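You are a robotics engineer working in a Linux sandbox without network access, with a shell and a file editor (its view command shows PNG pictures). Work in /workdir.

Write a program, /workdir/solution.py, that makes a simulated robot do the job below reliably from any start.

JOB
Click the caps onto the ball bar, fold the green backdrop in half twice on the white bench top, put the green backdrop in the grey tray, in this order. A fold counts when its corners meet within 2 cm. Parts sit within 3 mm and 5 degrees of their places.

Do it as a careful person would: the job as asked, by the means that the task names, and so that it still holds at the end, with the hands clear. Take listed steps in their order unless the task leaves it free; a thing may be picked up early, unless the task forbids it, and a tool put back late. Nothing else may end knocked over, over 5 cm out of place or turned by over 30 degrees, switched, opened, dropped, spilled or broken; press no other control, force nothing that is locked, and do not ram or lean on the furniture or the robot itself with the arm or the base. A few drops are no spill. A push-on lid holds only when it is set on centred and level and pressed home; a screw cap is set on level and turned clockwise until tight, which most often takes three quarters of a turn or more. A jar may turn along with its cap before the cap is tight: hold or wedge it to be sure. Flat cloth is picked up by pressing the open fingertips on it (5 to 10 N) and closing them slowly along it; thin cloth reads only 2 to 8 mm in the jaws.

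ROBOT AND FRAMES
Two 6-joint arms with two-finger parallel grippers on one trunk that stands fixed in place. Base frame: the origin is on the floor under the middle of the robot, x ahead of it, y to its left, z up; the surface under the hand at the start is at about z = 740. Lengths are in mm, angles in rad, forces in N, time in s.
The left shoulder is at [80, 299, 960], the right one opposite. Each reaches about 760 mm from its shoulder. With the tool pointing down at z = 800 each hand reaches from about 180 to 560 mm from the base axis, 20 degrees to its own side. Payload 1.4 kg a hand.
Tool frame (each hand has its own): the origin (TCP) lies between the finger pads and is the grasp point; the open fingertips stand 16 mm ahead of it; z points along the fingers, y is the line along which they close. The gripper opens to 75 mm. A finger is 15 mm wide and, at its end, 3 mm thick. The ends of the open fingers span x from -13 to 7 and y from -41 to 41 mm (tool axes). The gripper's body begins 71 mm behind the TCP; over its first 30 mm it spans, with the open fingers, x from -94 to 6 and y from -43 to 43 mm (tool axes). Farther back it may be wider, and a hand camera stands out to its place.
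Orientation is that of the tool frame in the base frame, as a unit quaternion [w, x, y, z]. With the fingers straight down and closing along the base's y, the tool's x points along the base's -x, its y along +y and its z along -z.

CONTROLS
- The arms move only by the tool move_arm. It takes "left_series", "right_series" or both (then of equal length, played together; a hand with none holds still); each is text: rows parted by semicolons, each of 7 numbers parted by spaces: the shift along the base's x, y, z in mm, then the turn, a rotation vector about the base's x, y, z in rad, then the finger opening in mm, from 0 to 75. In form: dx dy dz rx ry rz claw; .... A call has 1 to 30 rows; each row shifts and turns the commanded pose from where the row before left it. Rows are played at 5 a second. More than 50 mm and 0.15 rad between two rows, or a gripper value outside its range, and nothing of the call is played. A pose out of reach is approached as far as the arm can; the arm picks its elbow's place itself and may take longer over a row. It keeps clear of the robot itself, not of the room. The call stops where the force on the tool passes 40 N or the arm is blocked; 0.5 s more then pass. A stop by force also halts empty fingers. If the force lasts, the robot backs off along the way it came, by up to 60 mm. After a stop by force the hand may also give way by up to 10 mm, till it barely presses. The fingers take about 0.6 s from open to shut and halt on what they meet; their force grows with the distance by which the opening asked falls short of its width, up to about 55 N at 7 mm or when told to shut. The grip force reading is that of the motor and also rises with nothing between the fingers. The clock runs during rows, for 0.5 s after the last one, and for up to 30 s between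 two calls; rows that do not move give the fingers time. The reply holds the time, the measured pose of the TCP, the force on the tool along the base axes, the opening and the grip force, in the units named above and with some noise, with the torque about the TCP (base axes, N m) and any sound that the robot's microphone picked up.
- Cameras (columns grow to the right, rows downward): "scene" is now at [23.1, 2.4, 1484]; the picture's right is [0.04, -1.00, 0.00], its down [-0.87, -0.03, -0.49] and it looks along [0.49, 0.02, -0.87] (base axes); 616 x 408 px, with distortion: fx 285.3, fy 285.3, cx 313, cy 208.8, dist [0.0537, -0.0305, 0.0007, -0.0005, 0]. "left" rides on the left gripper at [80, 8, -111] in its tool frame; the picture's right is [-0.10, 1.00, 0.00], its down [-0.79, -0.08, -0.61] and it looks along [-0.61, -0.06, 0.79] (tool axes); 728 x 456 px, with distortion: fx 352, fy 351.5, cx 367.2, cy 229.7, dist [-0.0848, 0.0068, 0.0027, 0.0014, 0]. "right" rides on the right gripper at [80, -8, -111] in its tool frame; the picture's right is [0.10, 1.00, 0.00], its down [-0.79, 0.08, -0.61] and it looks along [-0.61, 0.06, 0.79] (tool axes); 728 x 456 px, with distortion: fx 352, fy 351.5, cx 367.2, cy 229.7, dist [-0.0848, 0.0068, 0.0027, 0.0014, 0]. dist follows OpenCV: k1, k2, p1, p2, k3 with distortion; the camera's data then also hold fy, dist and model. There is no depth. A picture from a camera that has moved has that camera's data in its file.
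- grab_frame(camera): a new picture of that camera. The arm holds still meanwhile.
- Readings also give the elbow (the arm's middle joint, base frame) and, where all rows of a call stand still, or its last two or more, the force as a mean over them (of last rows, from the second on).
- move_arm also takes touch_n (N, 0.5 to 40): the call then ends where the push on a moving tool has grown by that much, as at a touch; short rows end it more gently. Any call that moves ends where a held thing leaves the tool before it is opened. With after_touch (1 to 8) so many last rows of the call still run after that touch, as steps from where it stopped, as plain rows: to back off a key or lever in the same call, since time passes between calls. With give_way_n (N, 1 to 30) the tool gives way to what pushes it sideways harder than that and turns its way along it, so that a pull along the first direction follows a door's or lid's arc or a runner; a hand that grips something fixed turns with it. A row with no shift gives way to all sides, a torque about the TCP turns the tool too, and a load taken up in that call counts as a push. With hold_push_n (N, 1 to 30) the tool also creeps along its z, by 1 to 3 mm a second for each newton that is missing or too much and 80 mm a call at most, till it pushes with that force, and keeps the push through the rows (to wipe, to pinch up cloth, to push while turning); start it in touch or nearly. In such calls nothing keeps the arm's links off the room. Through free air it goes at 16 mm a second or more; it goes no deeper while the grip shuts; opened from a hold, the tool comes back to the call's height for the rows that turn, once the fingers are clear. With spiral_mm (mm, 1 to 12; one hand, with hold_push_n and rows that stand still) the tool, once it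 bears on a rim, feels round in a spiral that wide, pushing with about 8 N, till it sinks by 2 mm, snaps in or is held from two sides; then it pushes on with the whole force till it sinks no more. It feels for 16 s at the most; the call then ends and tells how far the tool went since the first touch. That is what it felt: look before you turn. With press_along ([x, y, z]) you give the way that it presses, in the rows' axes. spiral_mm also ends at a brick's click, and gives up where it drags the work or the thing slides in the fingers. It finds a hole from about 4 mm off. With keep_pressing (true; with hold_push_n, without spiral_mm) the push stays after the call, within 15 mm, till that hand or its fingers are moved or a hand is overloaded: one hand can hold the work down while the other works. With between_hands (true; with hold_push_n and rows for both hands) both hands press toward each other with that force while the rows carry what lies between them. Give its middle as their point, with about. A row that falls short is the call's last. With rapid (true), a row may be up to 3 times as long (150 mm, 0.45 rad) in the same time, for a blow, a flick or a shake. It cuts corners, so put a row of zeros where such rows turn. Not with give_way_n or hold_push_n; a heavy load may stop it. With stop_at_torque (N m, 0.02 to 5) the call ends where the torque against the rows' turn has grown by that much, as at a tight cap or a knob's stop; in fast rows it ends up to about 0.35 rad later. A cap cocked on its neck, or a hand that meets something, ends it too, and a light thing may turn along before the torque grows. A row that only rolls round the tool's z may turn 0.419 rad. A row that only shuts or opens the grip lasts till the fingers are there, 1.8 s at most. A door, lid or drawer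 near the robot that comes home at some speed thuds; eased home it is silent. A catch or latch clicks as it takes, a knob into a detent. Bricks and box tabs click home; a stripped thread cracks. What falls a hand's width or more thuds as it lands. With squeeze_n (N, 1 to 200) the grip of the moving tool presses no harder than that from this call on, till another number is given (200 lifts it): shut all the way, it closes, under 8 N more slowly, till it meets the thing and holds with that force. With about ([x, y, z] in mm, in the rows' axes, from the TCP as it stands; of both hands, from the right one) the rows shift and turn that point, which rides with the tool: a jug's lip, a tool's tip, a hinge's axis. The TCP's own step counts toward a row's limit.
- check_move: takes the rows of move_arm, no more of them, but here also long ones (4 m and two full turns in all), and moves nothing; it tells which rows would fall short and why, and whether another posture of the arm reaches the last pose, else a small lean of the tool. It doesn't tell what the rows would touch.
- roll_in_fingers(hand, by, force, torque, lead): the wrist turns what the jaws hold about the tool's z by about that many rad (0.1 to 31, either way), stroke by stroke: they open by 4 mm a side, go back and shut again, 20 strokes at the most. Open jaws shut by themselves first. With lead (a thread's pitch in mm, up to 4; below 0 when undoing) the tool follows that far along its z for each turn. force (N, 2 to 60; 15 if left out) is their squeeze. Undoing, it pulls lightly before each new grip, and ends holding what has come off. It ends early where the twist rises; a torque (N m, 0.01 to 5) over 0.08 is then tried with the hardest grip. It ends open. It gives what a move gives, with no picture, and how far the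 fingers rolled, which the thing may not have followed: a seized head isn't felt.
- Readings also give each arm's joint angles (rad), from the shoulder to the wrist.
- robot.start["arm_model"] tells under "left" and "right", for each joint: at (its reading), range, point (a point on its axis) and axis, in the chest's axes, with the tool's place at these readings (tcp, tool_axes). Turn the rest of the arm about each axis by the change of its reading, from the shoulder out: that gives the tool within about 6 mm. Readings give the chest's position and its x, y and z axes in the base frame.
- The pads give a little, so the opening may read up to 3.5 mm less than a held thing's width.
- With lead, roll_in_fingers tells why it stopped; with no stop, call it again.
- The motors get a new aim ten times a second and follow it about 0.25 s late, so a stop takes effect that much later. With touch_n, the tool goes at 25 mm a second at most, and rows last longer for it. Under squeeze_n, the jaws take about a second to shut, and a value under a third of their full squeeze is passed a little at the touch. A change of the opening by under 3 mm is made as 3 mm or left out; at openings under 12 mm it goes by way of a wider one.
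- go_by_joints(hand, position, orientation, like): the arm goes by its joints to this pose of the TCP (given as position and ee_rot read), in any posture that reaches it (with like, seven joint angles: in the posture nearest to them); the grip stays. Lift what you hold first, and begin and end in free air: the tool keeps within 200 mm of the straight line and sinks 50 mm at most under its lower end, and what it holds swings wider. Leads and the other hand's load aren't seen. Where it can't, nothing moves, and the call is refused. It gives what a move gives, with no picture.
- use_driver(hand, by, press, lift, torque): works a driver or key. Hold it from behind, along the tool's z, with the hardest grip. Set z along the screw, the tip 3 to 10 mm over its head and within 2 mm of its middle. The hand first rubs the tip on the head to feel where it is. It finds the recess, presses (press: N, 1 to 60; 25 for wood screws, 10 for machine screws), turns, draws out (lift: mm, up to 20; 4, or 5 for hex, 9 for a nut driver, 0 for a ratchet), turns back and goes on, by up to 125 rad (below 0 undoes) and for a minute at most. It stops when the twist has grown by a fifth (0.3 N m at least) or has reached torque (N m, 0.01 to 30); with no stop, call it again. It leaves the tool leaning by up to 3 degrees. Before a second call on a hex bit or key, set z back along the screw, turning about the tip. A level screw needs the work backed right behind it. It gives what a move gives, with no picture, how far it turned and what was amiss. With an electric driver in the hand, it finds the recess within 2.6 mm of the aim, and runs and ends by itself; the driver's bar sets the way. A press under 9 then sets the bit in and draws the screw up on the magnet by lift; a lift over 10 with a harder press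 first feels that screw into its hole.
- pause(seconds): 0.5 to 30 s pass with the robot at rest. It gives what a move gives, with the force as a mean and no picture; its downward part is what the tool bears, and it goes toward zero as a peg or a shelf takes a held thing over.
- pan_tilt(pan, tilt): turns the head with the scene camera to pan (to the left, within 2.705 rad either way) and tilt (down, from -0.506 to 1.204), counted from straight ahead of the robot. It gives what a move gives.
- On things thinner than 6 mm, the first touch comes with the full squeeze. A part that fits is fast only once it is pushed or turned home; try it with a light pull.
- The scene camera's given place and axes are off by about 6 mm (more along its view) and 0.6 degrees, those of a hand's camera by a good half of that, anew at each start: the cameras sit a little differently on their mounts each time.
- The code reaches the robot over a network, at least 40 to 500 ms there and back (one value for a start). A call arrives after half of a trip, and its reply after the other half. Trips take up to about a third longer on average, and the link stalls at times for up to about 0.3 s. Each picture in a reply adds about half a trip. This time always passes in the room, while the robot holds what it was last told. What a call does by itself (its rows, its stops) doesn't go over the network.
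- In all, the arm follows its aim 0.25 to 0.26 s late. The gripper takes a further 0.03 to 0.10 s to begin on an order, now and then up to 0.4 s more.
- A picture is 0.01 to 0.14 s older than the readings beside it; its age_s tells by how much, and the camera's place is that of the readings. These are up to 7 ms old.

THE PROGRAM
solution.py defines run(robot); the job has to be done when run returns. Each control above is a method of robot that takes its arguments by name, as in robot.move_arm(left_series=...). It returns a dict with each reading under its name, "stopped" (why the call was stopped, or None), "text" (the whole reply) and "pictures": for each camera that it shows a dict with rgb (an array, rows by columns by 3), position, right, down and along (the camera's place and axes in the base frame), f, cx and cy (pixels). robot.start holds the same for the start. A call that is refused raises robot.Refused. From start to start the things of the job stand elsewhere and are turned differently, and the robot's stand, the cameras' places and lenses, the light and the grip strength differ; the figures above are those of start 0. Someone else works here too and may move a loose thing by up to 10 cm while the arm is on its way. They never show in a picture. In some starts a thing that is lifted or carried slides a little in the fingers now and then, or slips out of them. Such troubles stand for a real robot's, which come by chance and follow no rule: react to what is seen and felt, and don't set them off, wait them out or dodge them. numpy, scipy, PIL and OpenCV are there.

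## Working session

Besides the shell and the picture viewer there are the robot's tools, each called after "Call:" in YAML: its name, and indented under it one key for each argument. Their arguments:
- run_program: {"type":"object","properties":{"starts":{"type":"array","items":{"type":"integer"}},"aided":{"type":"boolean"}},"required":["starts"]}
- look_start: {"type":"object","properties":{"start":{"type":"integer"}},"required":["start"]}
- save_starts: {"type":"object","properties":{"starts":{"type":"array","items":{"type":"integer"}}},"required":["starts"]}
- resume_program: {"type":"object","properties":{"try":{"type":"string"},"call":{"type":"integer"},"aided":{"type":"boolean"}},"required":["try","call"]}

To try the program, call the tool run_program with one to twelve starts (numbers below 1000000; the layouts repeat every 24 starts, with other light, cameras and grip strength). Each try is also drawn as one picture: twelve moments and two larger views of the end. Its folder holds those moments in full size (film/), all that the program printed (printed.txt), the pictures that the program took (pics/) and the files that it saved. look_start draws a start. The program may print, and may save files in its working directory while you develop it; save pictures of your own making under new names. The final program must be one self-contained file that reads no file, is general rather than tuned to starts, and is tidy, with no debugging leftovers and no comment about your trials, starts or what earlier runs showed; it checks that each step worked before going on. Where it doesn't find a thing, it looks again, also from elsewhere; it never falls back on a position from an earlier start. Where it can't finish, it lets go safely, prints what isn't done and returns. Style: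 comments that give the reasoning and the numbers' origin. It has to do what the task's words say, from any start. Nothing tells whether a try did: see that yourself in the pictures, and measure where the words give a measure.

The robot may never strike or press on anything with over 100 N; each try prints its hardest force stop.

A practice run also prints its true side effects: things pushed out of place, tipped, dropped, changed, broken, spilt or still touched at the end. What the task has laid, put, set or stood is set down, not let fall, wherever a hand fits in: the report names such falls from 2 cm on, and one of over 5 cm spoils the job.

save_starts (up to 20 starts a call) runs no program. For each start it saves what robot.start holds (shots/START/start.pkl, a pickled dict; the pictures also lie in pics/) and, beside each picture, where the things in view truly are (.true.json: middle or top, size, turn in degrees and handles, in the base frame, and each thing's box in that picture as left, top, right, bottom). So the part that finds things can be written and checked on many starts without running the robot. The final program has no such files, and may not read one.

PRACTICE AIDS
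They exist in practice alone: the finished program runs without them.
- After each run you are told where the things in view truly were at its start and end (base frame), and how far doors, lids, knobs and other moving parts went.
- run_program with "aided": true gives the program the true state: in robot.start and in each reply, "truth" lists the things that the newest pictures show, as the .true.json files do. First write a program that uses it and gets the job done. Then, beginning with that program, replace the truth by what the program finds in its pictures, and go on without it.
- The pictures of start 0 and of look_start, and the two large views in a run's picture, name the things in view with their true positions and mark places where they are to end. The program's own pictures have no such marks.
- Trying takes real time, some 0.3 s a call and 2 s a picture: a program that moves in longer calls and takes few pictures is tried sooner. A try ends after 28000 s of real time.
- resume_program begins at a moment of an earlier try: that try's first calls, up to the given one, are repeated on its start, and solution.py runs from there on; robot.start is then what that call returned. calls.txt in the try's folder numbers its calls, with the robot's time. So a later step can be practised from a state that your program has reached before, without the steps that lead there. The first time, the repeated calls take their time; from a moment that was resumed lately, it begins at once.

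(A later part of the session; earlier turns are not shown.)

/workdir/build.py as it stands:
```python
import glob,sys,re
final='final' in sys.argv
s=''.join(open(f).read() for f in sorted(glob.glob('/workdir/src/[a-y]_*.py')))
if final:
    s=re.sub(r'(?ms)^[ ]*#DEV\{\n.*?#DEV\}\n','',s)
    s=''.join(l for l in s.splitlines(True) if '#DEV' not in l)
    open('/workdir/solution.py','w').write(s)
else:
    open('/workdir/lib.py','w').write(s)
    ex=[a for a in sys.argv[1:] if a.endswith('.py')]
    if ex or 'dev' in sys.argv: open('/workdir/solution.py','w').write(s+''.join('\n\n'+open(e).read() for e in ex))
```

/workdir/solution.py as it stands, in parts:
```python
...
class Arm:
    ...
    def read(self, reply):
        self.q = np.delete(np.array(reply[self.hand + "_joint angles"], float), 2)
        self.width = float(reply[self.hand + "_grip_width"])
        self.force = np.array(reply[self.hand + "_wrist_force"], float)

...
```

Call:
resume_program:
  try: "209_start144"
  call: 92
  aided: true

```text
start 144: the program ran to its end; ended at 239 s after 50 calls; force stops 0; side effects: none; picture: runs/210_start144/film.png
truly, at the start (base frame, mm): sphere cap middle [653.0, 451.0, 759.0], turned -31.0 degrees; sphere cap middle [361.0, 394.0, 759.0], turned 169.0 degrees; sphere cap middle [281.0, 362.0, 759.0], turned -144.0 degrees; sphere cap middle [476.0, 379.0, 759.0], turned 149.0 degrees; green backdrop middle [440.0, 44.0, 741.0], its own corners [[278.0, 225.0, 741.0], [296.0, -154.0, 741.0], [604.0, -137.0, 741.0], [582.0, 241.0, 742.0]], 98% lying open; white bench top top [498.0, -295.0, 740.0], turned -90.0 degrees; tray top [412.0, -342.0, 744.0], turned -90.0 degrees; ball bar middle [383.0, 290.0, 771.0], turned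 -90.0 degrees; grey tray middle [412.0, -342.0, 752.0], turned -90.0 degrees
truly, at the end (base frame, mm): sphere cap middle [653.0, 451.0, 759.0], turned -31.0 degrees; sphere cap middle [361.0, 394.0, 759.0], turned 169.0 degrees; sphere cap middle [281.0, 362.0, 759.0], turned -144.0 degrees; sphere cap middle [476.0, 379.0, 759.0], turned 149.0 degrees; green backdrop middle [445.0, 37.0, 742.0], its own corners [[510.0, 230.0, 741.0], [524.0, -153.0, 741.0], [525.0, -153.0, 743.0], [511.0, 229.0, 743.0]], 51% lying open; white bench top top [498.0, -295.0, 740.0], turned -90.0 degrees; tray top [412.0, -342.0, 744.0], turned -90.0 degrees; ball bar middle [383.0, 290.0, 771.0], turned -90.0 degrees; grey tray middle [412.0, -342.0, 752.0], turned -90.0 degrees
```

```bash
cd /workdir && ls runs/210_start144 runs/210_start144/pics | head -60; cat runs/210_start144/log.txt | cut -c1-220 | head -60
```

```text
runs/210_start144:
calls.txt
film
film.png
log.txt
pics
printed.txt
solution.py

runs/210_start144/pics:
114_scene.json
114_scene.png
117_left.json
117_left.png
129_left.json
129_left.png
133_scene.json
133_scene.png
138_left.json
138_left.png
140_right.json
140_right.png
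146_left.json
146_left.png
147_right.json
147_right.png
153_left.json
153_left.png
154_right.json
154_right.png
159_scene.json
159_scene.png
170_scene.json
170_scene.png
  press left [-1.9 -0.4  0.9] [0.2 0.8 0.3] 12.3
ironed [[308, 242], [296, -146], [601, -138], [585, 239]] top 757.0
  tray scene [ 406.5 -343.8    0.4] (107, 108, 99)
survey 184.7 0 [293.3 385.3]
  true0 [[308, 242], [296, -146], [601, -138], [585, 239]] top 757.0
  pinch plan [442.2  47.    0.2] [442.2  47.    0.2] [10.   5.8  1.6] [10.   5.8  1.6]
  hover [2, 2] [(2, np.float64(1.3392817142363262)), (2, np.float64(0.7913932322671228))] [True, True] [[-3, -1], [-6, -2], [-6, -2], [-5, 1]]
  press left [-0.8 -2.5  0. ] [ 0.1  0.2 -0.5] 14.7
  press right [-2.5  1.2 -0.1] [-0.3  0.5  0.3] 15.5
  middle left -1.0 270.4
  middle right 0.8 302.6
  pinched t 211.3 l e[-2. -2. -1.] w3.2 r e[-1. -1. -1.] w2.2
  middle left -0.9 242.4
  middle right -2.5 278.0
  strip plan [366.   38.2   0. ] [10. 10. 10. 10.] 300 [35, 35]
  hang t 220.0 l e[-3.  0. -5.] w2.5 r e[-2. -0. -5.] w2.2
  span356 [[572, 233], [566, -154]] [14, -4, 5] [12, 1, 5] top 930.0
  tray scene [ 405.1 -343.8    0.3] (107, 108, 99)
survey 239.1 1 [153.1 386.6]
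  true0 [[510, 230], [524, -153]] [1, -1, 2] [1, 0, 2] top 749.0
```

Call:
resume_program:
  try: "207_start96"
  call: 97
  aided: true

```text
start 96: the program ran to its end; ended at 269 s after 55 calls; force stops 0; side effects: none; picture: runs/211_start96/film.png
truly, at the start (base frame, mm): sphere cap middle [653.0, 451.0, 759.0], turned -31.0 degrees; sphere cap middle [361.0, 394.0, 759.0], turned 169.0 degrees; sphere cap middle [281.0, 362.0, 759.0], turned -144.0 degrees; sphere cap middle [476.0, 379.0, 759.0], turned 149.0 degrees; green backdrop middle [440.0, 44.0, 741.0], its own corners [[278.0, 225.0, 741.0], [296.0, -154.0, 741.0], [604.0, -137.0, 741.0], [582.0, 241.0, 742.0]], 98% lying open; white bench top top [498.0, -295.0, 740.0], turned -90.0 degrees; tray top [412.0, -342.0, 744.0], turned -90.0 degrees; ball bar middle [383.0, 290.0, 771.0], turned -90.0 degrees
truly, at the end (base frame, mm): sphere cap middle [653.0, 451.0, 759.0], turned -31.0 degrees; sphere cap middle [361.0, 394.0, 759.0], turned 169.0 degrees; sphere cap middle [281.0, 362.0, 759.0], turned -144.0 degrees; sphere cap middle [476.0, 379.0, 759.0], turned 149.0 degrees; green backdrop middle [445.0, 38.0, 741.0], its own corners [[510.0, 232.0, 741.0], [524.0, -154.0, 741.0], [525.0, -153.0, 742.0], [510.0, 230.0, 743.0]], 51% lying open; white bench top top [498.0, -295.0, 740.0], turned -90.0 degrees; tray top [412.0, -342.0, 744.0], turned -90.0 degrees; ball bar middle [383.0, 290.0, 771.0], turned -90.0 degrees; grey tray middle [412.0, -342.0, 752.0], turned -90.0 degrees
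```

```bash
cd /workdir && cp -r src src_bak_1605 && python3 build.py final && wc solution.py && cat > chk.py <<'E'
import ast,builtins,re,sys,collections
src=open('/workdir/solution.py').read();t=ast.parse(src)
top=set()
for n in t.body:
    if isinstance(n,(ast.FunctionDef,ast.ClassDef)):top.add(n.name)
    elif isinstance(n,(ast.Import,ast.ImportFrom)):
        for a in n.names:top.add((a.asname or a.name).split('.')[0])
    else:
        for m in ast.walk(n):
            if isinstance(m,ast.Name) and isinstance(m.ctx,ast.Store):top.add(m.id)
import symtable
def walk(tab,path):
    for s in tab.get_symbols():
        if s.is_global() and s.is_referenced() and s.get_name() not in top and not hasattr(builtins,s.get_name()):print('UNDEFINED',path,s.get_name())
        if tab.get_type()=='function' and s.is_local() and not s.is_referenced() and s.get_name()!='_':
            used=any(s.get_name() in [x.get_name() for x in c.get_symbols() if x.is_free()] for c in tab.get_children())
            if not used and s.get_name() not in('self',):print('unused local',path,s.get_name())
    for c in tab.get_children():walk(c,path+'/'+c.get_name())
walk(symtable.symtable(src,'s','exec'),'')
loads=collections.Counter(m.id for m in ast.walk(t) if isinstance(m,ast.Name) and isinstance(m.ctx,ast.Load))
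print('unused top',[n for n in top if not loads[n]])
at_l=collections.Counter(m.attr for m in ast.walk(t) if isinstance(m,ast.Attribute) and isinstance(m.ctx,ast.Load))
at_s=set(m.attr for m in ast.walk(t) if isinstance(m,ast.Attribute) and isinstance(m.ctx,ast.Store))
meth=set(f.name for c in t.body if isinstance(c,ast.ClassDef) for f in c.body if isinstance(f,ast.FunctionDef))
print('unused attrs',[a for a in at_s|meth if not at_l[a] and not a.startswith('__')])
L=src.splitlines();print('max len',max(map(len,L)),[i+1 for i,l in enumerate(L) if len(l)>120])
for i,l in enumerate(L):
    if re.search(r'DEV|dbg|debug|trial|truth|\bP\(|pickle|open\(|imwrite|\btries\b|earlier|\bstart\b|\bruns?\b|showed|measured',l):print(i+1,l)
E
python3 chk.py
```

```text
  2345  15555 118908 solution.py
unused local /fit_mount/genexpr .0
unused local /bar_bodies along
unused local /match_cap/genexpr .0
unused local /end_brightness/genexpr .0
unused local /rectangle depth
unused local /rectangle width
unused local /find_tray/genexpr .0
unused local /hand_balls opening
unused local /Room/distance cap
unused local /Room/distance ball
unused local /as_text/genexpr .0
unused local /as_text/genexpr/genexpr .0
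unused local /Rig/play count
unused local /Rig/play first
unused local /Rig/play/genexpr .0
unused local /Rig/play/genexpr .0
unused local /Rig/follow opening
unused local /Rig/lines a
unused local /Rig/lines b
unused local /Rig/lines/genexpr .0
unused local /Rig/lines/genexpr .0
unused local /Rig/paths_to/genexpr .0
unused local /Rig/back_off/genexpr .0
unused local /Rig/grip rows
unused local /rate_balls room
unused local /rate_balls grip
unused local /perched_on/genexpr .0
unused local /find_perched room
unused local /find_perched ball
unused local /survey_caps/genexpr .0
unused local /cap_view/genexpr .0
unused local /click_cap seen
unused local /click_caps stop
unused local /click_caps/lambda/genexpr .0
unused local /rate_poses/genexpr .0
unused local /rate_poses/genexpr i
unused local /press force
unused local /press arm
unused local /drag/genexpr .0
unused local /shut_slowly commands
unused local /shut_slowly width
unused local /Hook/shut push
unused local /holds_cloth/genexpr .0
unused local /drape_poses hand
unused local /drape_poses fold
unused local /drape_poses span
unused local /drape_poses tilt
unused local /drape_poses last_lean
unused local /draw_spots frame
unused local /plan_pinch frame
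unused local /plan_pinch least
unused local /plan_pinch/genexpr .0
unused local /draw_near place
unused local /draw_near s
unused local /draw_near lean
unused local /draw_near yaw
unused local /draw_near/genexpr .0
unused local /plan_strip span
unused local /plan_strip tilts
unused local /plan_strip room
unused local /plan_strip leans
unused local /smooth_out width
unused local /pinch_sides tilts
unused local /pinch_sides/genexpr .0
unused local /fold_once yaw
unused local /fold_once part
unused local /fold_once/genexpr .0
unused local /least_lean pose_for
unused local /least_lean lean
unused local /fold_again x
unused local /fold_again/genexpr .0
unused local /stroke spread
unused local /stroke sink
unused local /stroke push
unused local /stroke/poses pin
unused local /stow_way spot
unused local /stow_way facing
unused local /stow_way/genexpr .0
unused local /stow/genexpr .0
unused local /fold_and_stow stop
unused local /run/genexpr .0
unused top []
unused attrs ['force']
max len 143 [490, 532, 544, 550, 625, 632, 654, 656, 675, 690, 874, 972, 1141, 1161, 1166, 1195, 1222, 1249, 1250, 1294, 1343, 1376, 1449, 1503, 1524, 1603, 1612, 1635, 1859, 1887, 1922, 1929, 1942, 1943, 1948, 1953, 1960, 1974, 1977, 1983, 2032, 2052, 2091, 2100, 2106, 2121, 2137, 2174, 2190, 2210, 2217, 2223, 2232, 2329]
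28 def turn_between(start, end):
29     """The rotation vector, in base axes, that takes the axes `start` to `end`."""
30     return Rotation.from_matrix(end @ start.T).as_rotvec()
92 # Kinematics. The link lengths and joint ranges are those of robot.start["arm_model"];
159 # start and end in tool axes, triangulated from pictures of the open and shut fingers.
271         run = np.r_[0, np.cumsum(np.linalg.norm(flat[b] - flat[a], axis=1))]
272         spots = np.linspace(0, run[-1], int(min(run[-1] * self.focal[0] / gap, 500)) + 8, endpoint=False)
274             spots = np.union1d(spots, run[:-1])
275         k = np.clip(np.searchsorted(run, spots, "right") - 1, 0, len(a) - 1)
276         a, b, t = a[k], b[k], (spots - run[k]) / (run[k + 1] - run[k] + 1e-12)
342     trial = view.pixels(points - shifts[:, None], nominal)
343     contrast = sum(w * view.sample(view.field["dark"], trial - w * 4 * normals, -0.5) for w in (1, -1))
358 # The ball bar and the caps, with sizes measured in calibrated pictures
500 # corners: near left, near right, far right, far left. Side k runs from corner k to the next.
602             start, end = raised(corners[[k, (k + 1) % 4]], z)
603             way = unit(end - start)
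604             pixel_size = np.linalg.norm((start + end) / 2 - view.pose[0]) / view.focal[0]
605             points = np.linspace(start + 8 * way, end - 8 * way, int(np.linalg.norm(end - start) / 4))
607             lines.append((start[:2], way[:2]))
620         start, end = corners[[k, (k + 1) % 4]]
621         points, inward = np.linspace(start, end, 24)[2:-2], margin * np.cross(UP, unit(end - start))
917 # The room as measured in pictures, in the bar's frame (along it, across it, height).
1031         """How far short of its command each joint stops, as measured in slow sweeps.
1085         self.arms = {hand: Arm(hand, self.calibration, robot.start) for hand in SIDE}
1086         self.reply = robot.start
1113                     arm.lead = arm.lead * ("now the measured one" not in self.reply["text"])
1150     def joint_path(self, start, end):
1151         count = int(np.max(np.abs(end - start) / [0.07, 0.08, 0.08, 0.1, 0.12, 0.12])) + 1
1152         return list(np.linspace(start, end, count + 1)[1:])
1188         start, end, inward = arm.target, arm.angles(pose), np.array([0.2, 0, 0, 0, 0, 0])
1192                         for p, h in ((start, rise), (pose, fall)))
1233     def settle(self, hand, pose=None, within=1.2, tries=14):
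1242         for attempt in range(tries + 1):
1245             if np.linalg.norm(miss) < within + 0.2 * attempt or attempt == tries:
1363         calibration.mount[hand] = fit_mount(View(hand, rig.robot.start["pictures"][hand]))[0]
1600     # The fingertips start behind the cap and as far below its crest as the reach allows.
1625     rig.settle(CAP_HAND, shifted(pose, 20 * UP), within=2.5, tries=5)
1627     rig.line(CAP_HAND, shifted(pose, shift), step=3)  # slowly, or the cap would run on
1805         rig.settle(hand, shifted(pose, hover * UP), tries=3)
1826     length = max(np.linalg.norm(end[0] - start[0]) for start, end in ways.values())
1829         for hand, (start, end) in ways.items():
1831             pose = shifted(blend(start, end, gone / length), pressed[hand][0] - start[0])
2332 def run(robot):
```

```bash
cd /workdir && wc -l src/*.py && sed -n 1,500p solution.py
```

```text
   151 src/a_base.py
   715 src/b_vision.py
   120 src/b_zroom.py
   402 src/c_motion.py
   401 src/d_caps.py
   582 src/e_cloth.py
    24 src/f_main.py
  2395 total
import cv2
import numpy as np
from scipy.spatial.transform import Rotation

# --------------------------------------------------------------------------------------
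# Geometry. Lengths are in mm, angles in rad, and a pose is a pair (position, 3x3 axes).
# --------------------------------------------------------------------------------------

BENCH_Z = 740.0
UP = np.array([0.0, 0.0, 1.0])
SIDE = {"left": 1.0, "right": -1.0}
DEG = np.pi / 180


class Failure(Exception):
    """A step of the job cannot be finished."""


def unit(v):
    v = np.asarray(v, float)
    return v / (np.linalg.norm(v, axis=-1, keepdims=True) + 1e-12)


def turn(rotvec):
    return Rotation.from_rotvec(rotvec).as_matrix()


def turn_between(start, end):
    """The rotation vector, in base axes, that takes the axes `start` to `end`."""
    return Rotation.from_matrix(end @ start.T).as_rotvec()


def turn_about(axis, angle):
    c, s = np.cos(angle), np.sin(angle)
    i, j = (axis + 1) % 3, (axis + 2) % 3
    m = np.eye(3)
    m[i, i], m[i, j], m[j, i], m[j, j] = c, -s, s, c
    return m


def level(angle):
    """The horizontal unit vector with this heading."""
    return np.array([np.cos(angle), np.sin(angle), 0.0])


def heading(v):
    return np.arctan2(v[1], v[0])


def tool_axes(yaw=0.0, lean=0.0, side=0.0):
    """Fingers down and closing along y, then leaned to the left, leaned forward and yawed."""
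    return turn_about(2, yaw) @ turn_about(1, -lean) @ turn_about(0, side) @ np.diag([-1.0, 1, -1])


def shifted(pose, step):
    return pose[0] + step, pose[1]


def blend(a, b, t):
    return a[0] + t * (b[0] - a[0]), turn(t * turn_between(a[1], b[1])) @ a[1]


def from_frame(frame, local):
    """Points given along, across and by height in a frame (x, y, heading) on the floor."""
    return np.asarray(local, float) @ turn_about(2, frame[2]).T + [frame[0], frame[1], 0]


def in_frame(frame, points):
    return (points - np.array([frame[0], frame[1], 0])) @ turn_about(2, frame[2])


def cylinder(centre, axis, radius, length, count=40):
    """Points on the two end circles of a cylinder."""
    u = unit(np.cross(axis, [0.31, 0.52, 0.8]))
    a = np.linspace(0, 2 * np.pi, count, endpoint=False)[:, None]
    ring = centre + radius * (np.cos(a) * u + np.sin(a) * np.cross(axis, u))
    return np.vstack([ring + axis * length / 2, ring - axis * length / 2])


def grid(*values):
    """All combinations of the values, one to a row."""
    return np.stack(np.meshgrid(*values, indexing="ij"), -1).reshape(-1, len(values)).astype(float)


def slopes(function, x, step):
    """A function's value at x and its Jacobian by forward differences."""
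    value = function(x)
    return value, np.array([(function(x + d) - value) / h for d, h in zip(np.diag(step), step)]).T


# --------------------------------------------------------------------------------------
# Kinematics. The link lengths and joint ranges are those of robot.start["arm_model"];
# its third, fixed joint is left out. The ranges of the elbow and the fifth joint are cut
# short, where the arm folds onto itself or the wrist's axes line up.
# --------------------------------------------------------------------------------------

UPPER_ARM = 264.0
FOREARM = np.array([245.0, 0.0, 60.0])
WRIST_LINK = 74.0
HAND_LINK = np.array([44.0, 0.0, 166.3])  # wrist centre to TCP, in tool axes
FLANGE_TO_TOOL = np.array([[0, 0, 1.0], [0, 1, 0], [-1, 0, 0]])
JOINT_LOW = np.array([-2.583, -1.536, 0.035, -1.536, 0.22, -2.059])
JOINT_HIGH = np.array([3.019, 2.059, 2.75, 1.536, 2.92, 2.059])
JOINT_MIDDLE = np.array([0.0, 0.4, 1.5, 1.1, 1.57, 0.0])


def arm_root(hand):
    return np.array([60.0, 300.0 * SIDE[hand], 960.0])


def arm_chain(hand, q):
    """A point on each joint's axis, the axes, and the tool's pose."""
    s = SIDE[hand]
    r = turn_about(2, -s * q[0])
    across = r[:, 1]
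    shoulder = arm_root(hand) + 20 * r[:, 0]
    r = r @ turn_about(1, q[1])
    elbow = shoulder + UPPER_ARM * r[:, 2]
    r = r @ turn_about(1, q[2] - np.pi / 2)
    pitch = elbow + r @ FOREARM
    r = r @ turn_about(1, q[3])
    wrist = pitch + WRIST_LINK * r[:, 0]
    tool = r @ turn_about(2, s * (q[4] - np.pi / 2)) @ turn_about(0, -s * q[5]) @ FLANGE_TO_TOOL
    points = np.array([arm_root(hand), shoulder, elbow, pitch, wrist, wrist])
    axes = np.array([-s * UP, across, across, across, s * r[:, 2], -s * tool[:, 2]])
    return points, axes, (wrist + tool @ HAND_LINK, tool)


def forward(hand, q):
    return arm_chain(hand, q)[2]


def inverse(hand, position, axes):
    """Elbow-up joint angles for one pose or many, and the reach left over (mm)."""
    s = SIDE[hand]
    w = position - axes @ HAND_LINK - arm_root(hand)
    azimuth = np.arctan2(w[..., 1], w[..., 0])
    c, n = np.cos(azimuth)[..., None], np.sin(azimuth)[..., None]
    outward = c * axes[..., 0, :] + n * axes[..., 1, :]
    sideways = c * axes[..., 1, :] - n * axes[..., 0, :]
    yaw = np.arcsin(np.clip(sideways[..., 2], -1, 1))
    roll = np.arctan2(sideways[..., 0], sideways[..., 1])
    pitch = np.pi / 2 + np.arctan2(-outward[..., 2], -axes[..., 2, 2])
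    u = np.hypot(w[..., 0], w[..., 1]) - 20 - WRIST_LINK * np.cos(pitch)
    v = w[..., 2] + WRIST_LINK * np.sin(pitch)
    a, b = UPPER_ARM, np.linalg.norm(FOREARM)
    bend = np.arccos(np.clip((u * u + v * v - a * a - b * b) / (2 * a * b), -1, 1))
    shoulder = np.arctan2(u, v) - np.arctan2(b * np.sin(bend), a + b * np.cos(bend))
    elbow = bend + np.arctan2(FOREARM[2], FOREARM[0])
    q = [-s * azimuth, shoulder, elbow, pitch - shoulder - elbow + np.pi / 2, np.pi / 2 + s * yaw, -s * roll]
    return np.stack(q, -1), a + b - np.hypot(u, v)


# --------------------------------------------------------------------------------------
# Pictures
# --------------------------------------------------------------------------------------

# Straight pieces of the open left gripper's outline, clockwise as its camera sees them:
# start and end in tool axes, triangulated from pictures of the open and shut fingers.
# The right gripper is its mirror image.
FINGER_OUTLINE = np.array([
    [-38.6, -60.5, -60.6, 6.3, -60.2, -60.9], [7.2, -60.4, -51.3, 7.1, -44.5, -13.1],
    [7.2, -43.1, -8.6, 7.0, -39.4, 13.4], [6.7, -38.9, 15.4, 6.6, -37.0, 14.6],
    [-9.7, -38.4, 17.1, -54.5, -40.1, -38.1], [0.1, -19.1, -68.7, 0.1, 0.9, -68.7],
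    [7.1, 7.9, -62.1, 6.2, 25.2, -61.6], [-38.8, 38.0, -29.1, -2.3, 35.8, 10.3],
    [6.8, 37.4, 14.6, 7.1, 38.8, 14.7], [7.1, 39.5, 12.6, 7.1, 43.4, -8.7],
    [7.2, 44.3, -12.9, 7.4, 58.3, -46.6], [6.9, 59.6, -51.2, 6.7, 59.8, -65.5],
    [3.6, 61.2, -67.4, -33.0, 61.1, -67.4]]).reshape(-1, 2, 3)
# A finger is a tapering plate. For some z: the x of its back edge and its thickness.
# Its front edge is at x = 7 throughout.
FINGER_SECTIONS = [(16, -7, 3), (6, -17, 4.5), (-6, -28, 6), (-20, -41, 10), (-32, -53, 15),
                   (-42, -66, 19), (-52, -94, 24), (-70, -94, 24)]
BLUR_SHRINK = 0.5  # px by which glare from the white bench eats into a dark or red outline


def gripper_parts(opening):
    """Convex pieces, in tool axes, that cover what a hand camera sees of its own gripper."""
    parts = [grid((-60, 6), (-62, 62), (-68, -100))]
    for s in (1, -1):
        for pair in ((0, 2), (2, 5), (5, 7)):
            sections = [FINGER_SECTIONS[i] for i in pair]
            parts.append(np.vstack([grid((max(x, -66), 7.5), s * (opening / 2 + np.array([0, t])), [z])
                                    for z, x, t in sections]))
        parts.append(grid((-30, 7), s * (opening / 2 + np.array([-36, 25])), (-61, -76)))
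    return parts


def grown(mask, pixels):
    disc = cv2.getStructuringElement(cv2.MORPH_ELLIPSE, (2 * pixels + 1,) * 2)
    return cv2.dilate(mask.astype(np.uint8), disc) > 0


class View:
    """One picture with its lens model and the best estimate of the camera's pose."""

    def __init__(self, camera, picture):
        self.camera = camera
        self.rgb = np.asarray(picture["rgb"])
        self.focal = np.array([picture["f"], picture.get("fy", picture["f"])], float)
        self.centre = np.array([picture["cx"], picture["cy"]], float)
        self.dist = np.array(picture.get("dist", np.zeros(5)), float)
        u, _, v = np.linalg.svd(np.array([picture[k] for k in ("right", "down", "along")], float).T)
        self.read_pose = (np.array(picture["position"], float), u @ v)
        self.pose = self.read_pose
        self.hidden = np.zeros(self.rgb.shape[:2], bool)
        r, g, b = cv2.split(cv2.GaussianBlur(self.rgb.astype(np.float32) / 255, (0, 0), 0.8))
        # Each field is high inside the kind of thing it is named for.
        self.field = {"red": r - np.maximum(g, b), "green": g - np.maximum(r, b),
                      "dark": -np.maximum(r, np.maximum(g, b)), "white": np.minimum(r, np.minimum(g, b))}
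        # Ratios do not change with the light; the 0.1 keeps grain in black things out.
        self.red = self.field["red"] > 0.3 * (r + 0.1)
        self.green = self.field["green"] > 0.14 * (g + 0.1)

    def flat(self, points, pose=None):
        """Undistorted image coordinates (x / z, y / z) of points in space."""
        position, axes = self.pose if pose is None else pose
        local = (points - position) @ axes
        return local[..., :2] / np.maximum(local[..., 2:], 1.0)

    def distort(self, flat):
        k1, k2, p1, p2, k3 = self.dist
        x, y = np.moveaxis(flat, -1, 0)
        r = np.minimum(x * x + y * y, 2.0)  # the polynomial folds back outside the picture
        gain = 1 + r * (k1 + r * (k2 + r * k3))
        skew = np.minimum(1, 2.0 / (x * x + y * y + 1e-9))
        bent = np.stack([x * gain + skew * (2 * p1 * x * y + p2 * (3 * x * x + y * y)),
                         y * gain + skew * (2 * p2 * x * y + p1 * (x * x + 3 * y * y))], -1)
        return np.clip(bent * self.focal + self.centre, -5000, 5000)

    def pixels(self, points, pose=None):
        return self.distort(self.flat(points, pose))

    def on_plane(self, pixels, z):
        """Where the rays through these pixels meet the level z."""
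        pixels = np.asarray(pixels, float)
        flat = (pixels - self.centre) / self.focal
        for _ in range(8):
            flat = flat + (pixels - self.distort(flat)) / self.focal
        ray = np.concatenate([flat, np.ones_like(flat[..., :1])], -1) @ self.pose[1].T
        return self.pose[0] + ray * (z - self.pose[0][2]) / np.minimum(ray[..., 2:], -0.02)

    @staticmethod
    def sample(image, pixels, outside):
        """The image's values at the nearest pixels."""
        x, y = np.moveaxis(np.rint(pixels).astype(int), -1, 0)
        inside = (x >= 0) & (y >= 0) & (x < image.shape[1]) & (y < image.shape[0])
        return np.where(inside, image[y * inside, x * inside], outside)

    def sees(self, points):
        return ~self.sample(self.hidden, self.pixels(points), True)

    def cover(self, bodies, pose=None, grow=0):
        """The mask of the pixels that these convex bodies (clouds of points) cover."""
        mask = np.zeros(self.hidden.shape, np.uint8)
        for body in bodies:
            rim = self.outline(body, pose, gap=6, whole=True)[1]
            if len(rim):
                cv2.fillPoly(mask, [np.rint(rim).astype(np.int32)], 1)
        return grown(mask, grow)

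    def outline(self, body, pose=None, gap=4, whole=False):
        """Points along a convex body's silhouette, with their pixels and outward normals."""
        pose = self.pose if pose is None else pose
        depth = (body - pose[0]) @ pose[1][:, 2]
        body, depth = body[depth > 10], depth[depth > 10]
        if len(body) < 3:
            return np.zeros((0, 3)), np.zeros((0, 2)), np.zeros((0, 2))
        flat = self.flat(body, pose)
        hull = cv2.convexHull(flat.astype(np.float32), returnPoints=False)[:, 0]
        a, b = hull, np.roll(hull, -1)
        run = np.r_[0, np.cumsum(np.linalg.norm(flat[b] - flat[a], axis=1))]
        spots = np.linspace(0, run[-1], int(min(run[-1] * self.focal[0] / gap, 500)) + 8, endpoint=False)
        if whole:
            spots = np.union1d(spots, run[:-1])
        k = np.clip(np.searchsorted(run, spots, "right") - 1, 0, len(a) - 1)
        a, b, t = a[k], b[k], (spots - run[k]) / (run[k + 1] - run[k] + 1e-12)
        t = t * depth[a] / (t * depth[a] + (1 - t) * depth[b])
        points = body[a] + t[:, None] * (body[b] - body[a])
        here = self.flat(points, pose)
        pixels = self.distort(here)
        tangent = unit(self.distort(here + 1e-3 * unit(flat[b] - flat[a])) - pixels)
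        return points, pixels, tangent[:, ::-1] * [1, -1]

    def find_edges(self, kind, pixels, normals, reach, hidden):
        """The steepest fall of a field along each normal: its pixel, and the fall over 2 px."""
        if not len(pixels):
            return pixels, np.zeros(0)
        steps = np.arange(-reach - 1.5, reach + 1.6, 0.5)
        spots = (pixels[:, None] + steps[:, None] * normals[:, None]).astype(np.float32)
        profile = cv2.remap(self.field[kind], spots[..., 0], spots[..., 1], cv2.INTER_LINEAR,
                            borderMode=cv2.BORDER_REPLICATE)
        blind = self.sample(hidden, spots, True)
        fall = np.where(blind[:, :-4] | blind[:, 4:], 0, profile[:, :-4] - profile[:, 4:])
        k, rows = fall[:, 1:-1].argmax(1) + 1, np.arange(len(fall))
        before, peak, after = fall[rows, k - 1], fall[rows, k], fall[rows, k + 1]
        is_peak = (np.minimum(before, after) > 0) & (peak >= np.maximum(before, after))
        offset = steps[k + 2] + is_peak * 0.25 * (before - after) / np.minimum(before - 2 * peak + after, -1e-6)
        return pixels + offset[:, None] * normals, peak * is_peak


def robust_step(misfit, x, prior, step, scale, noise=1.5):
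    """Gauss-Newton steps on pixel misfits with Cauchy weights, with a zero-mean prior on x.

    `prior` is an information matrix. Neighbouring edge points err together, hence a noise
    of 1.5 px although each is found to 0.3 px. Gives x, its information and the misfits.
    """
    for _ in range(3):
        r, jacobian = slopes(misfit, x, step)
        weighted = jacobian.T / (1 + (r / scale) ** 2) / noise ** 2
        information = weighted @ jacobian + prior
        x = x - np.linalg.solve(information, weighted @ r + prior @ x)
    return x, information, misfit(x)


def nudged(pose, x):
    """A pose shifted by x[:3] and turned by x[3:6], both along its parent's axes."""
    return pose[0] + x[:3], turn(x[3:6]) @ pose[1]


POSE_STEP = np.array([0.1] * 3 + [3e-4] * 3)


def nominal_mount(hand):
    """A hand camera's pose in tool axes as the robot reports it."""
    s = SIDE[hand]
    along = unit([-0.6094, -0.0597 * s, 0.7906])
    right = unit(np.cross([-0.7869, -0.0771 * s, -0.6123], along))
    return np.array([80.5, 7.7 * s, -110.8]), np.c_[right, np.cross(along, right), along]


def fit_mount(view):
    """The camera's true pose in tool axes, from the outline of the fully open fingers."""
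    s, nominal = SIDE[view.camera], nominal_mount(view.camera)
    ends = FINGER_OUTLINE * [1, s, 1]
    counts = np.clip(np.linalg.norm(ends[:, 1] - ends[:, 0], axis=1) / 4, 3, 14).astype(int)
    points = np.vstack([np.linspace(a, b, n) for (a, b), n in zip(ends, counts)])
    pixels = view.pixels(points, nominal)
    ahead = view.pixels(points + 0.01 * np.repeat(ends[:, 1] - ends[:, 0], counts, 0), nominal)
    normals = s * unit(ahead - pixels)[:, ::-1] * [1, -1]
    # The mount is some mm off, up to 30 px on the fingers: search before fitting.
    shifts = grid(*[np.arange(-9, 9.1, 1.0)] * 3)
    trial = view.pixels(points - shifts[:, None], nominal)
    contrast = sum(w * view.sample(view.field["dark"], trial - w * 4 * normals, -0.5) for w in (1, -1))
    x = np.r_[shifts[np.clip(contrast, -0.25, 0.25).sum(1).argmax()], 0, 0, 0]
    prior = np.diag(1 / np.array([2.5] * 3 + [0.3 * DEG] * 3) ** 2)
    for reach in (6, 4, 2, 2):
        found, strength = view.find_edges("dark", view.pixels(points, nudged(nominal, x)), normals, reach,
                                          np.zeros_like(view.hidden))

        def misfit(y):
            return (((view.pixels(points, nudged(nominal, y)) - found) * normals).sum(1) + 0.65)[strength > 0.06]

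        x, _, r = robust_step(misfit, x, prior, POSE_STEP, reach / 3, noise=0.7)
    return nudged(nominal, x), np.sum(np.abs(r) < 1) / len(points)


# --------------------------------------------------------------------------------------
# The ball bar and the caps, with sizes measured in calibrated pictures
# --------------------------------------------------------------------------------------

BAR_LENGTH, BAR_WIDTH, BAR_TOP = 260.0, 44.0, BENCH_Z + 17.5
BALL_SPOTS, BALL_RADIUS, BALL_Z = (-105.0, -35.0, 35.0, 105.0), 15.0, BENCH_Z + 46.5
COLLAR_RADIUS, COLLAR_TOP = 16.0, BENCH_Z + 24.0  # the bright disc at the foot of each stem
CAP_RADIUS, CAP_LENGTH = 19.0, 50.0
SEATED_Z = BAR_TOP + CAP_LENGTH / 2


def cap_body(centre, axis):
    """A cap's silhouette shape; both of its ends have a small bevel."""
    return np.vstack([cylinder(centre, axis, CAP_RADIUS, CAP_LENGTH - 2.5),
                      cylinder(centre, axis, CAP_RADIUS - 1.2, CAP_LENGTH - 0.5)])


def bar_bodies(bar, eye, capped):
    """(kind, points) for the convex parts of the bar that a camera at `eye` can see."""
    slab = np.vstack([grid((-a, a), (-b, b), (BENCH_Z, BAR_TOP))
                      for a, b in ((BAR_LENGTH / 2, BAR_WIDTH / 2 - 2), (BAR_LENGTH / 2 - 2, BAR_WIDTH / 2))])
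    bodies = [("dark", from_frame(bar, slab))]
    for k, along in enumerate(BALL_SPOTS):
        ball, collar, seat = from_frame(bar, [[along, 0, z] for z in (BALL_Z, COLLAR_TOP - 3, SEATED_Z)])
        if k in capped:
            bodies.append(("red", cap_body(seat, UP)))
            continue
        sight = ball - eye
        near = BALL_RADIUS ** 2 / (sight @ sight)
        bodies.append(("white", cylinder(ball - near * sight, unit(sight), BALL_RADIUS * np.sqrt(1 - near), 0)))
        bodies.append(("collar", cylinder(collar, UP, COLLAR_RADIUS, 6)))
    return bodies


def search_bar(view, poses):
    """How well each bar pose fits: dark between the balls, bright balls, bright bench around."""
    dark = [[x, y, BAR_TOP] for x in (-126, -70, 0, 70, 126) for y in (-15, 15)]
    dark += [[x, y, BAR_TOP - 4] for x in (-105, -35, 35, 105) for y in (-20, 20)]
    around = [[x, y, BENCH_Z + 8] for x in (-110, -70, 0, 70, 110) for y in (-38, 38)]
    around += [[x, y, BENCH_Z + 8] for x in (-146, 146) for y in (-12, 12)]
    c, s = np.cos(poses[:, 2:]), np.sin(poses[:, 2:])
    value = -view.field["dark"] / np.percentile(-view.field["dark"], 80)
    brightness = np.where(view.red, 1, np.clip((value - 0.35) / 0.35, 0, 1))
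    brightness = np.where(view.hidden, 0.5, brightness)
    score = 0
    for local, sign in ((dark, -1), (around, 1), ([[x, 0, BALL_Z] for x in BALL_SPOTS], 1)):
        x, y, z = np.array(local, float).T
        points = np.stack([poses[:, :1] + c * x - s * y, poses[:, 1:2] + s * x + c * y, 0 * c + z], -1)
        score = score + sign * (2 * view.sample(brightness, view.pixels(points), 0.5) - 1).mean(1) / 3
    return score


def find_bar(view):
    """The bar's pose (x, y, heading) that fits a view best, or None."""
    poses = grid(np.arange(250, 700, 8), np.arange(50, 550, 6), np.arange(-40, 41, 8) * DEG)
    best = poses[search_bar(view, poses).argmax()]
    poses = best + grid(np.arange(-12, 13, 2), np.arange(-8, 9, 1), np.arange(-6, 7, 1) * DEG)
    score = search_bar(view, poses)
    return poses[score > score.max() - 0.02].mean(0) if score.max() > 0.6 else None


LYING_Z, STANDING_Z = BENCH_Z + CAP_RADIUS, BENCH_Z + CAP_LENGTH / 2


def match_cap(view, caps, reach):
    """Slides each guess at a cap up to `reach` mm over the picture to meet a red outline.

    Gives the best one, moved there along its own level, and its mean contrast.
    """
    best = (None, 0.0)
    redness = np.where(view.hidden, np.nan, np.clip(view.field["red"], 0, 0.3) / 0.3)
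    for centre, axis in caps:
        _, pixels, normals = view.outline(cap_body(centre, axis), gap=3)
        scale = view.focal[0] / np.linalg.norm(centre - view.pose[0])
        shifts = grid(*[np.arange(-reach, reach + 1, 1.5) * scale] * 2)
        spots, probe = pixels + shifts[:, None], max(1.3, 2 * scale) * normals
        inside, outside = (view.sample(redness, spots + side * probe, np.nan) for side in (-1, 1))
        score = np.nan_to_num(inside - outside, nan=0.2).sum(1) / max(len(pixels), 1)
        if score.max() > best[1]:
            best = (view.on_plane(view.pixels(centre) + shifts[score.argmax()], centre[2]), axis), score.max()
    return best


def fit_cap(view, cap, ways, spread):
    """Fits a cap's outline, from a guess. Gives the cap and the share of its outline that fits.

    `ways` are the motions allowed, as rows (shift, turn about its centre), and `spread` how
    far each is likely to go.
    """
    ways, x = np.array(ways, float), np.zeros(len(ways))
    scale = view.focal[0] / np.linalg.norm(cap[0] - view.pose[0])
    for reach in np.maximum(np.array([5, 3, 1.5, 1]) * scale, 2):
        centre, axis = nudged(cap, x @ ways)
        body, facing = cap_body(centre, axis), unit(view.pose[0] - centre) @ axis
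        if abs(facing) > 0.9:  # seen this nearly end on, the side mirrors the room and is not red
            body = body[(body - centre) @ axis * facing > 0]
        points, pixels, normals = view.outline(body, gap=2 + scale)
        found, strength = view.find_edges("red", pixels, normals, reach, view.hidden)
        local, good = (points - centre) @ turn((x @ ways)[3:]), strength > 0.05
        if good.sum() < 10:
            return cap, 0.0

        def misfit(y):
            place, offsets = nudged((cap[0], local.T), y @ ways)
            return ((view.pixels(place + offsets.T) - found) * normals).sum(1)[good] - BLUR_SHRINK

        x, _, r = robust_step(misfit, x, np.diag(1 / np.square(spread)), np.array(spread) / 100, reach / 3)
    return nudged(cap, x @ ways), np.sum(np.abs(r) < max(1, 0.6 * scale)) / len(points)


def fit_resting_cap(view, cap):
    """Fits a cap that rests on something: its place, its heading, and a little its height."""
    return fit_cap(view, cap, np.eye(6)[[0, 1, 2, 5]], [15, 15, 1.5, 0.3])


def find_cap(view, near, reach):
    """The cap, lying or standing on the bench, within `reach` mm of a point; None if there is none."""
    for reach in (reach, 6):
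        guesses = [(raised(near, LYING_Z), level(a)) for a in np.arange(0, 180, 12) * DEG]
        cap, contrast = match_cap(view, guesses + [(raised(near, STANDING_Z), -UP)], reach)
        if contrast < 0.3:
            return None
        near = cap[0]
    cap, share = fit_resting_cap(view, cap)
    return cap if share > 0.4 else None


def end_brightness(view, cap):
    """The end of a cap that faces the camera: its outward axis, how squarely it shows, and
    how bright its middle is against its rim. An open end has a dark middle."""
    centre, axis = cap
    outward = axis * np.sign((view.pose[0] - centre) @ axis)
    end = centre + outward * CAP_LENGTH / 2
    middle, rim = (view.pixels(np.vstack([cylinder(end, outward, r, 0, 24) for r in radii])) for radii in ((4, 8, 11), (17,)))
    if view.sample(view.hidden, middle, True).mean() > 0.3:
        return outward, 0.0, 1.0
    red = np.where(view.hidden, np.nan, view.rgb[..., 0])
    dark, bright = np.nanpercentile(view.sample(red, middle, np.nan), 30), np.nanmedian(view.sample(red, rim, np.nan))
    return outward, outward @ unit(view.pose[0] - end), dark / bright


# --------------------------------------------------------------------------------------
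# The cloth and the tray. However it is folded, the cloth's outline is given by four
# corners: near left, near right, far right, far left. Side k runs from corner k to the next.
```

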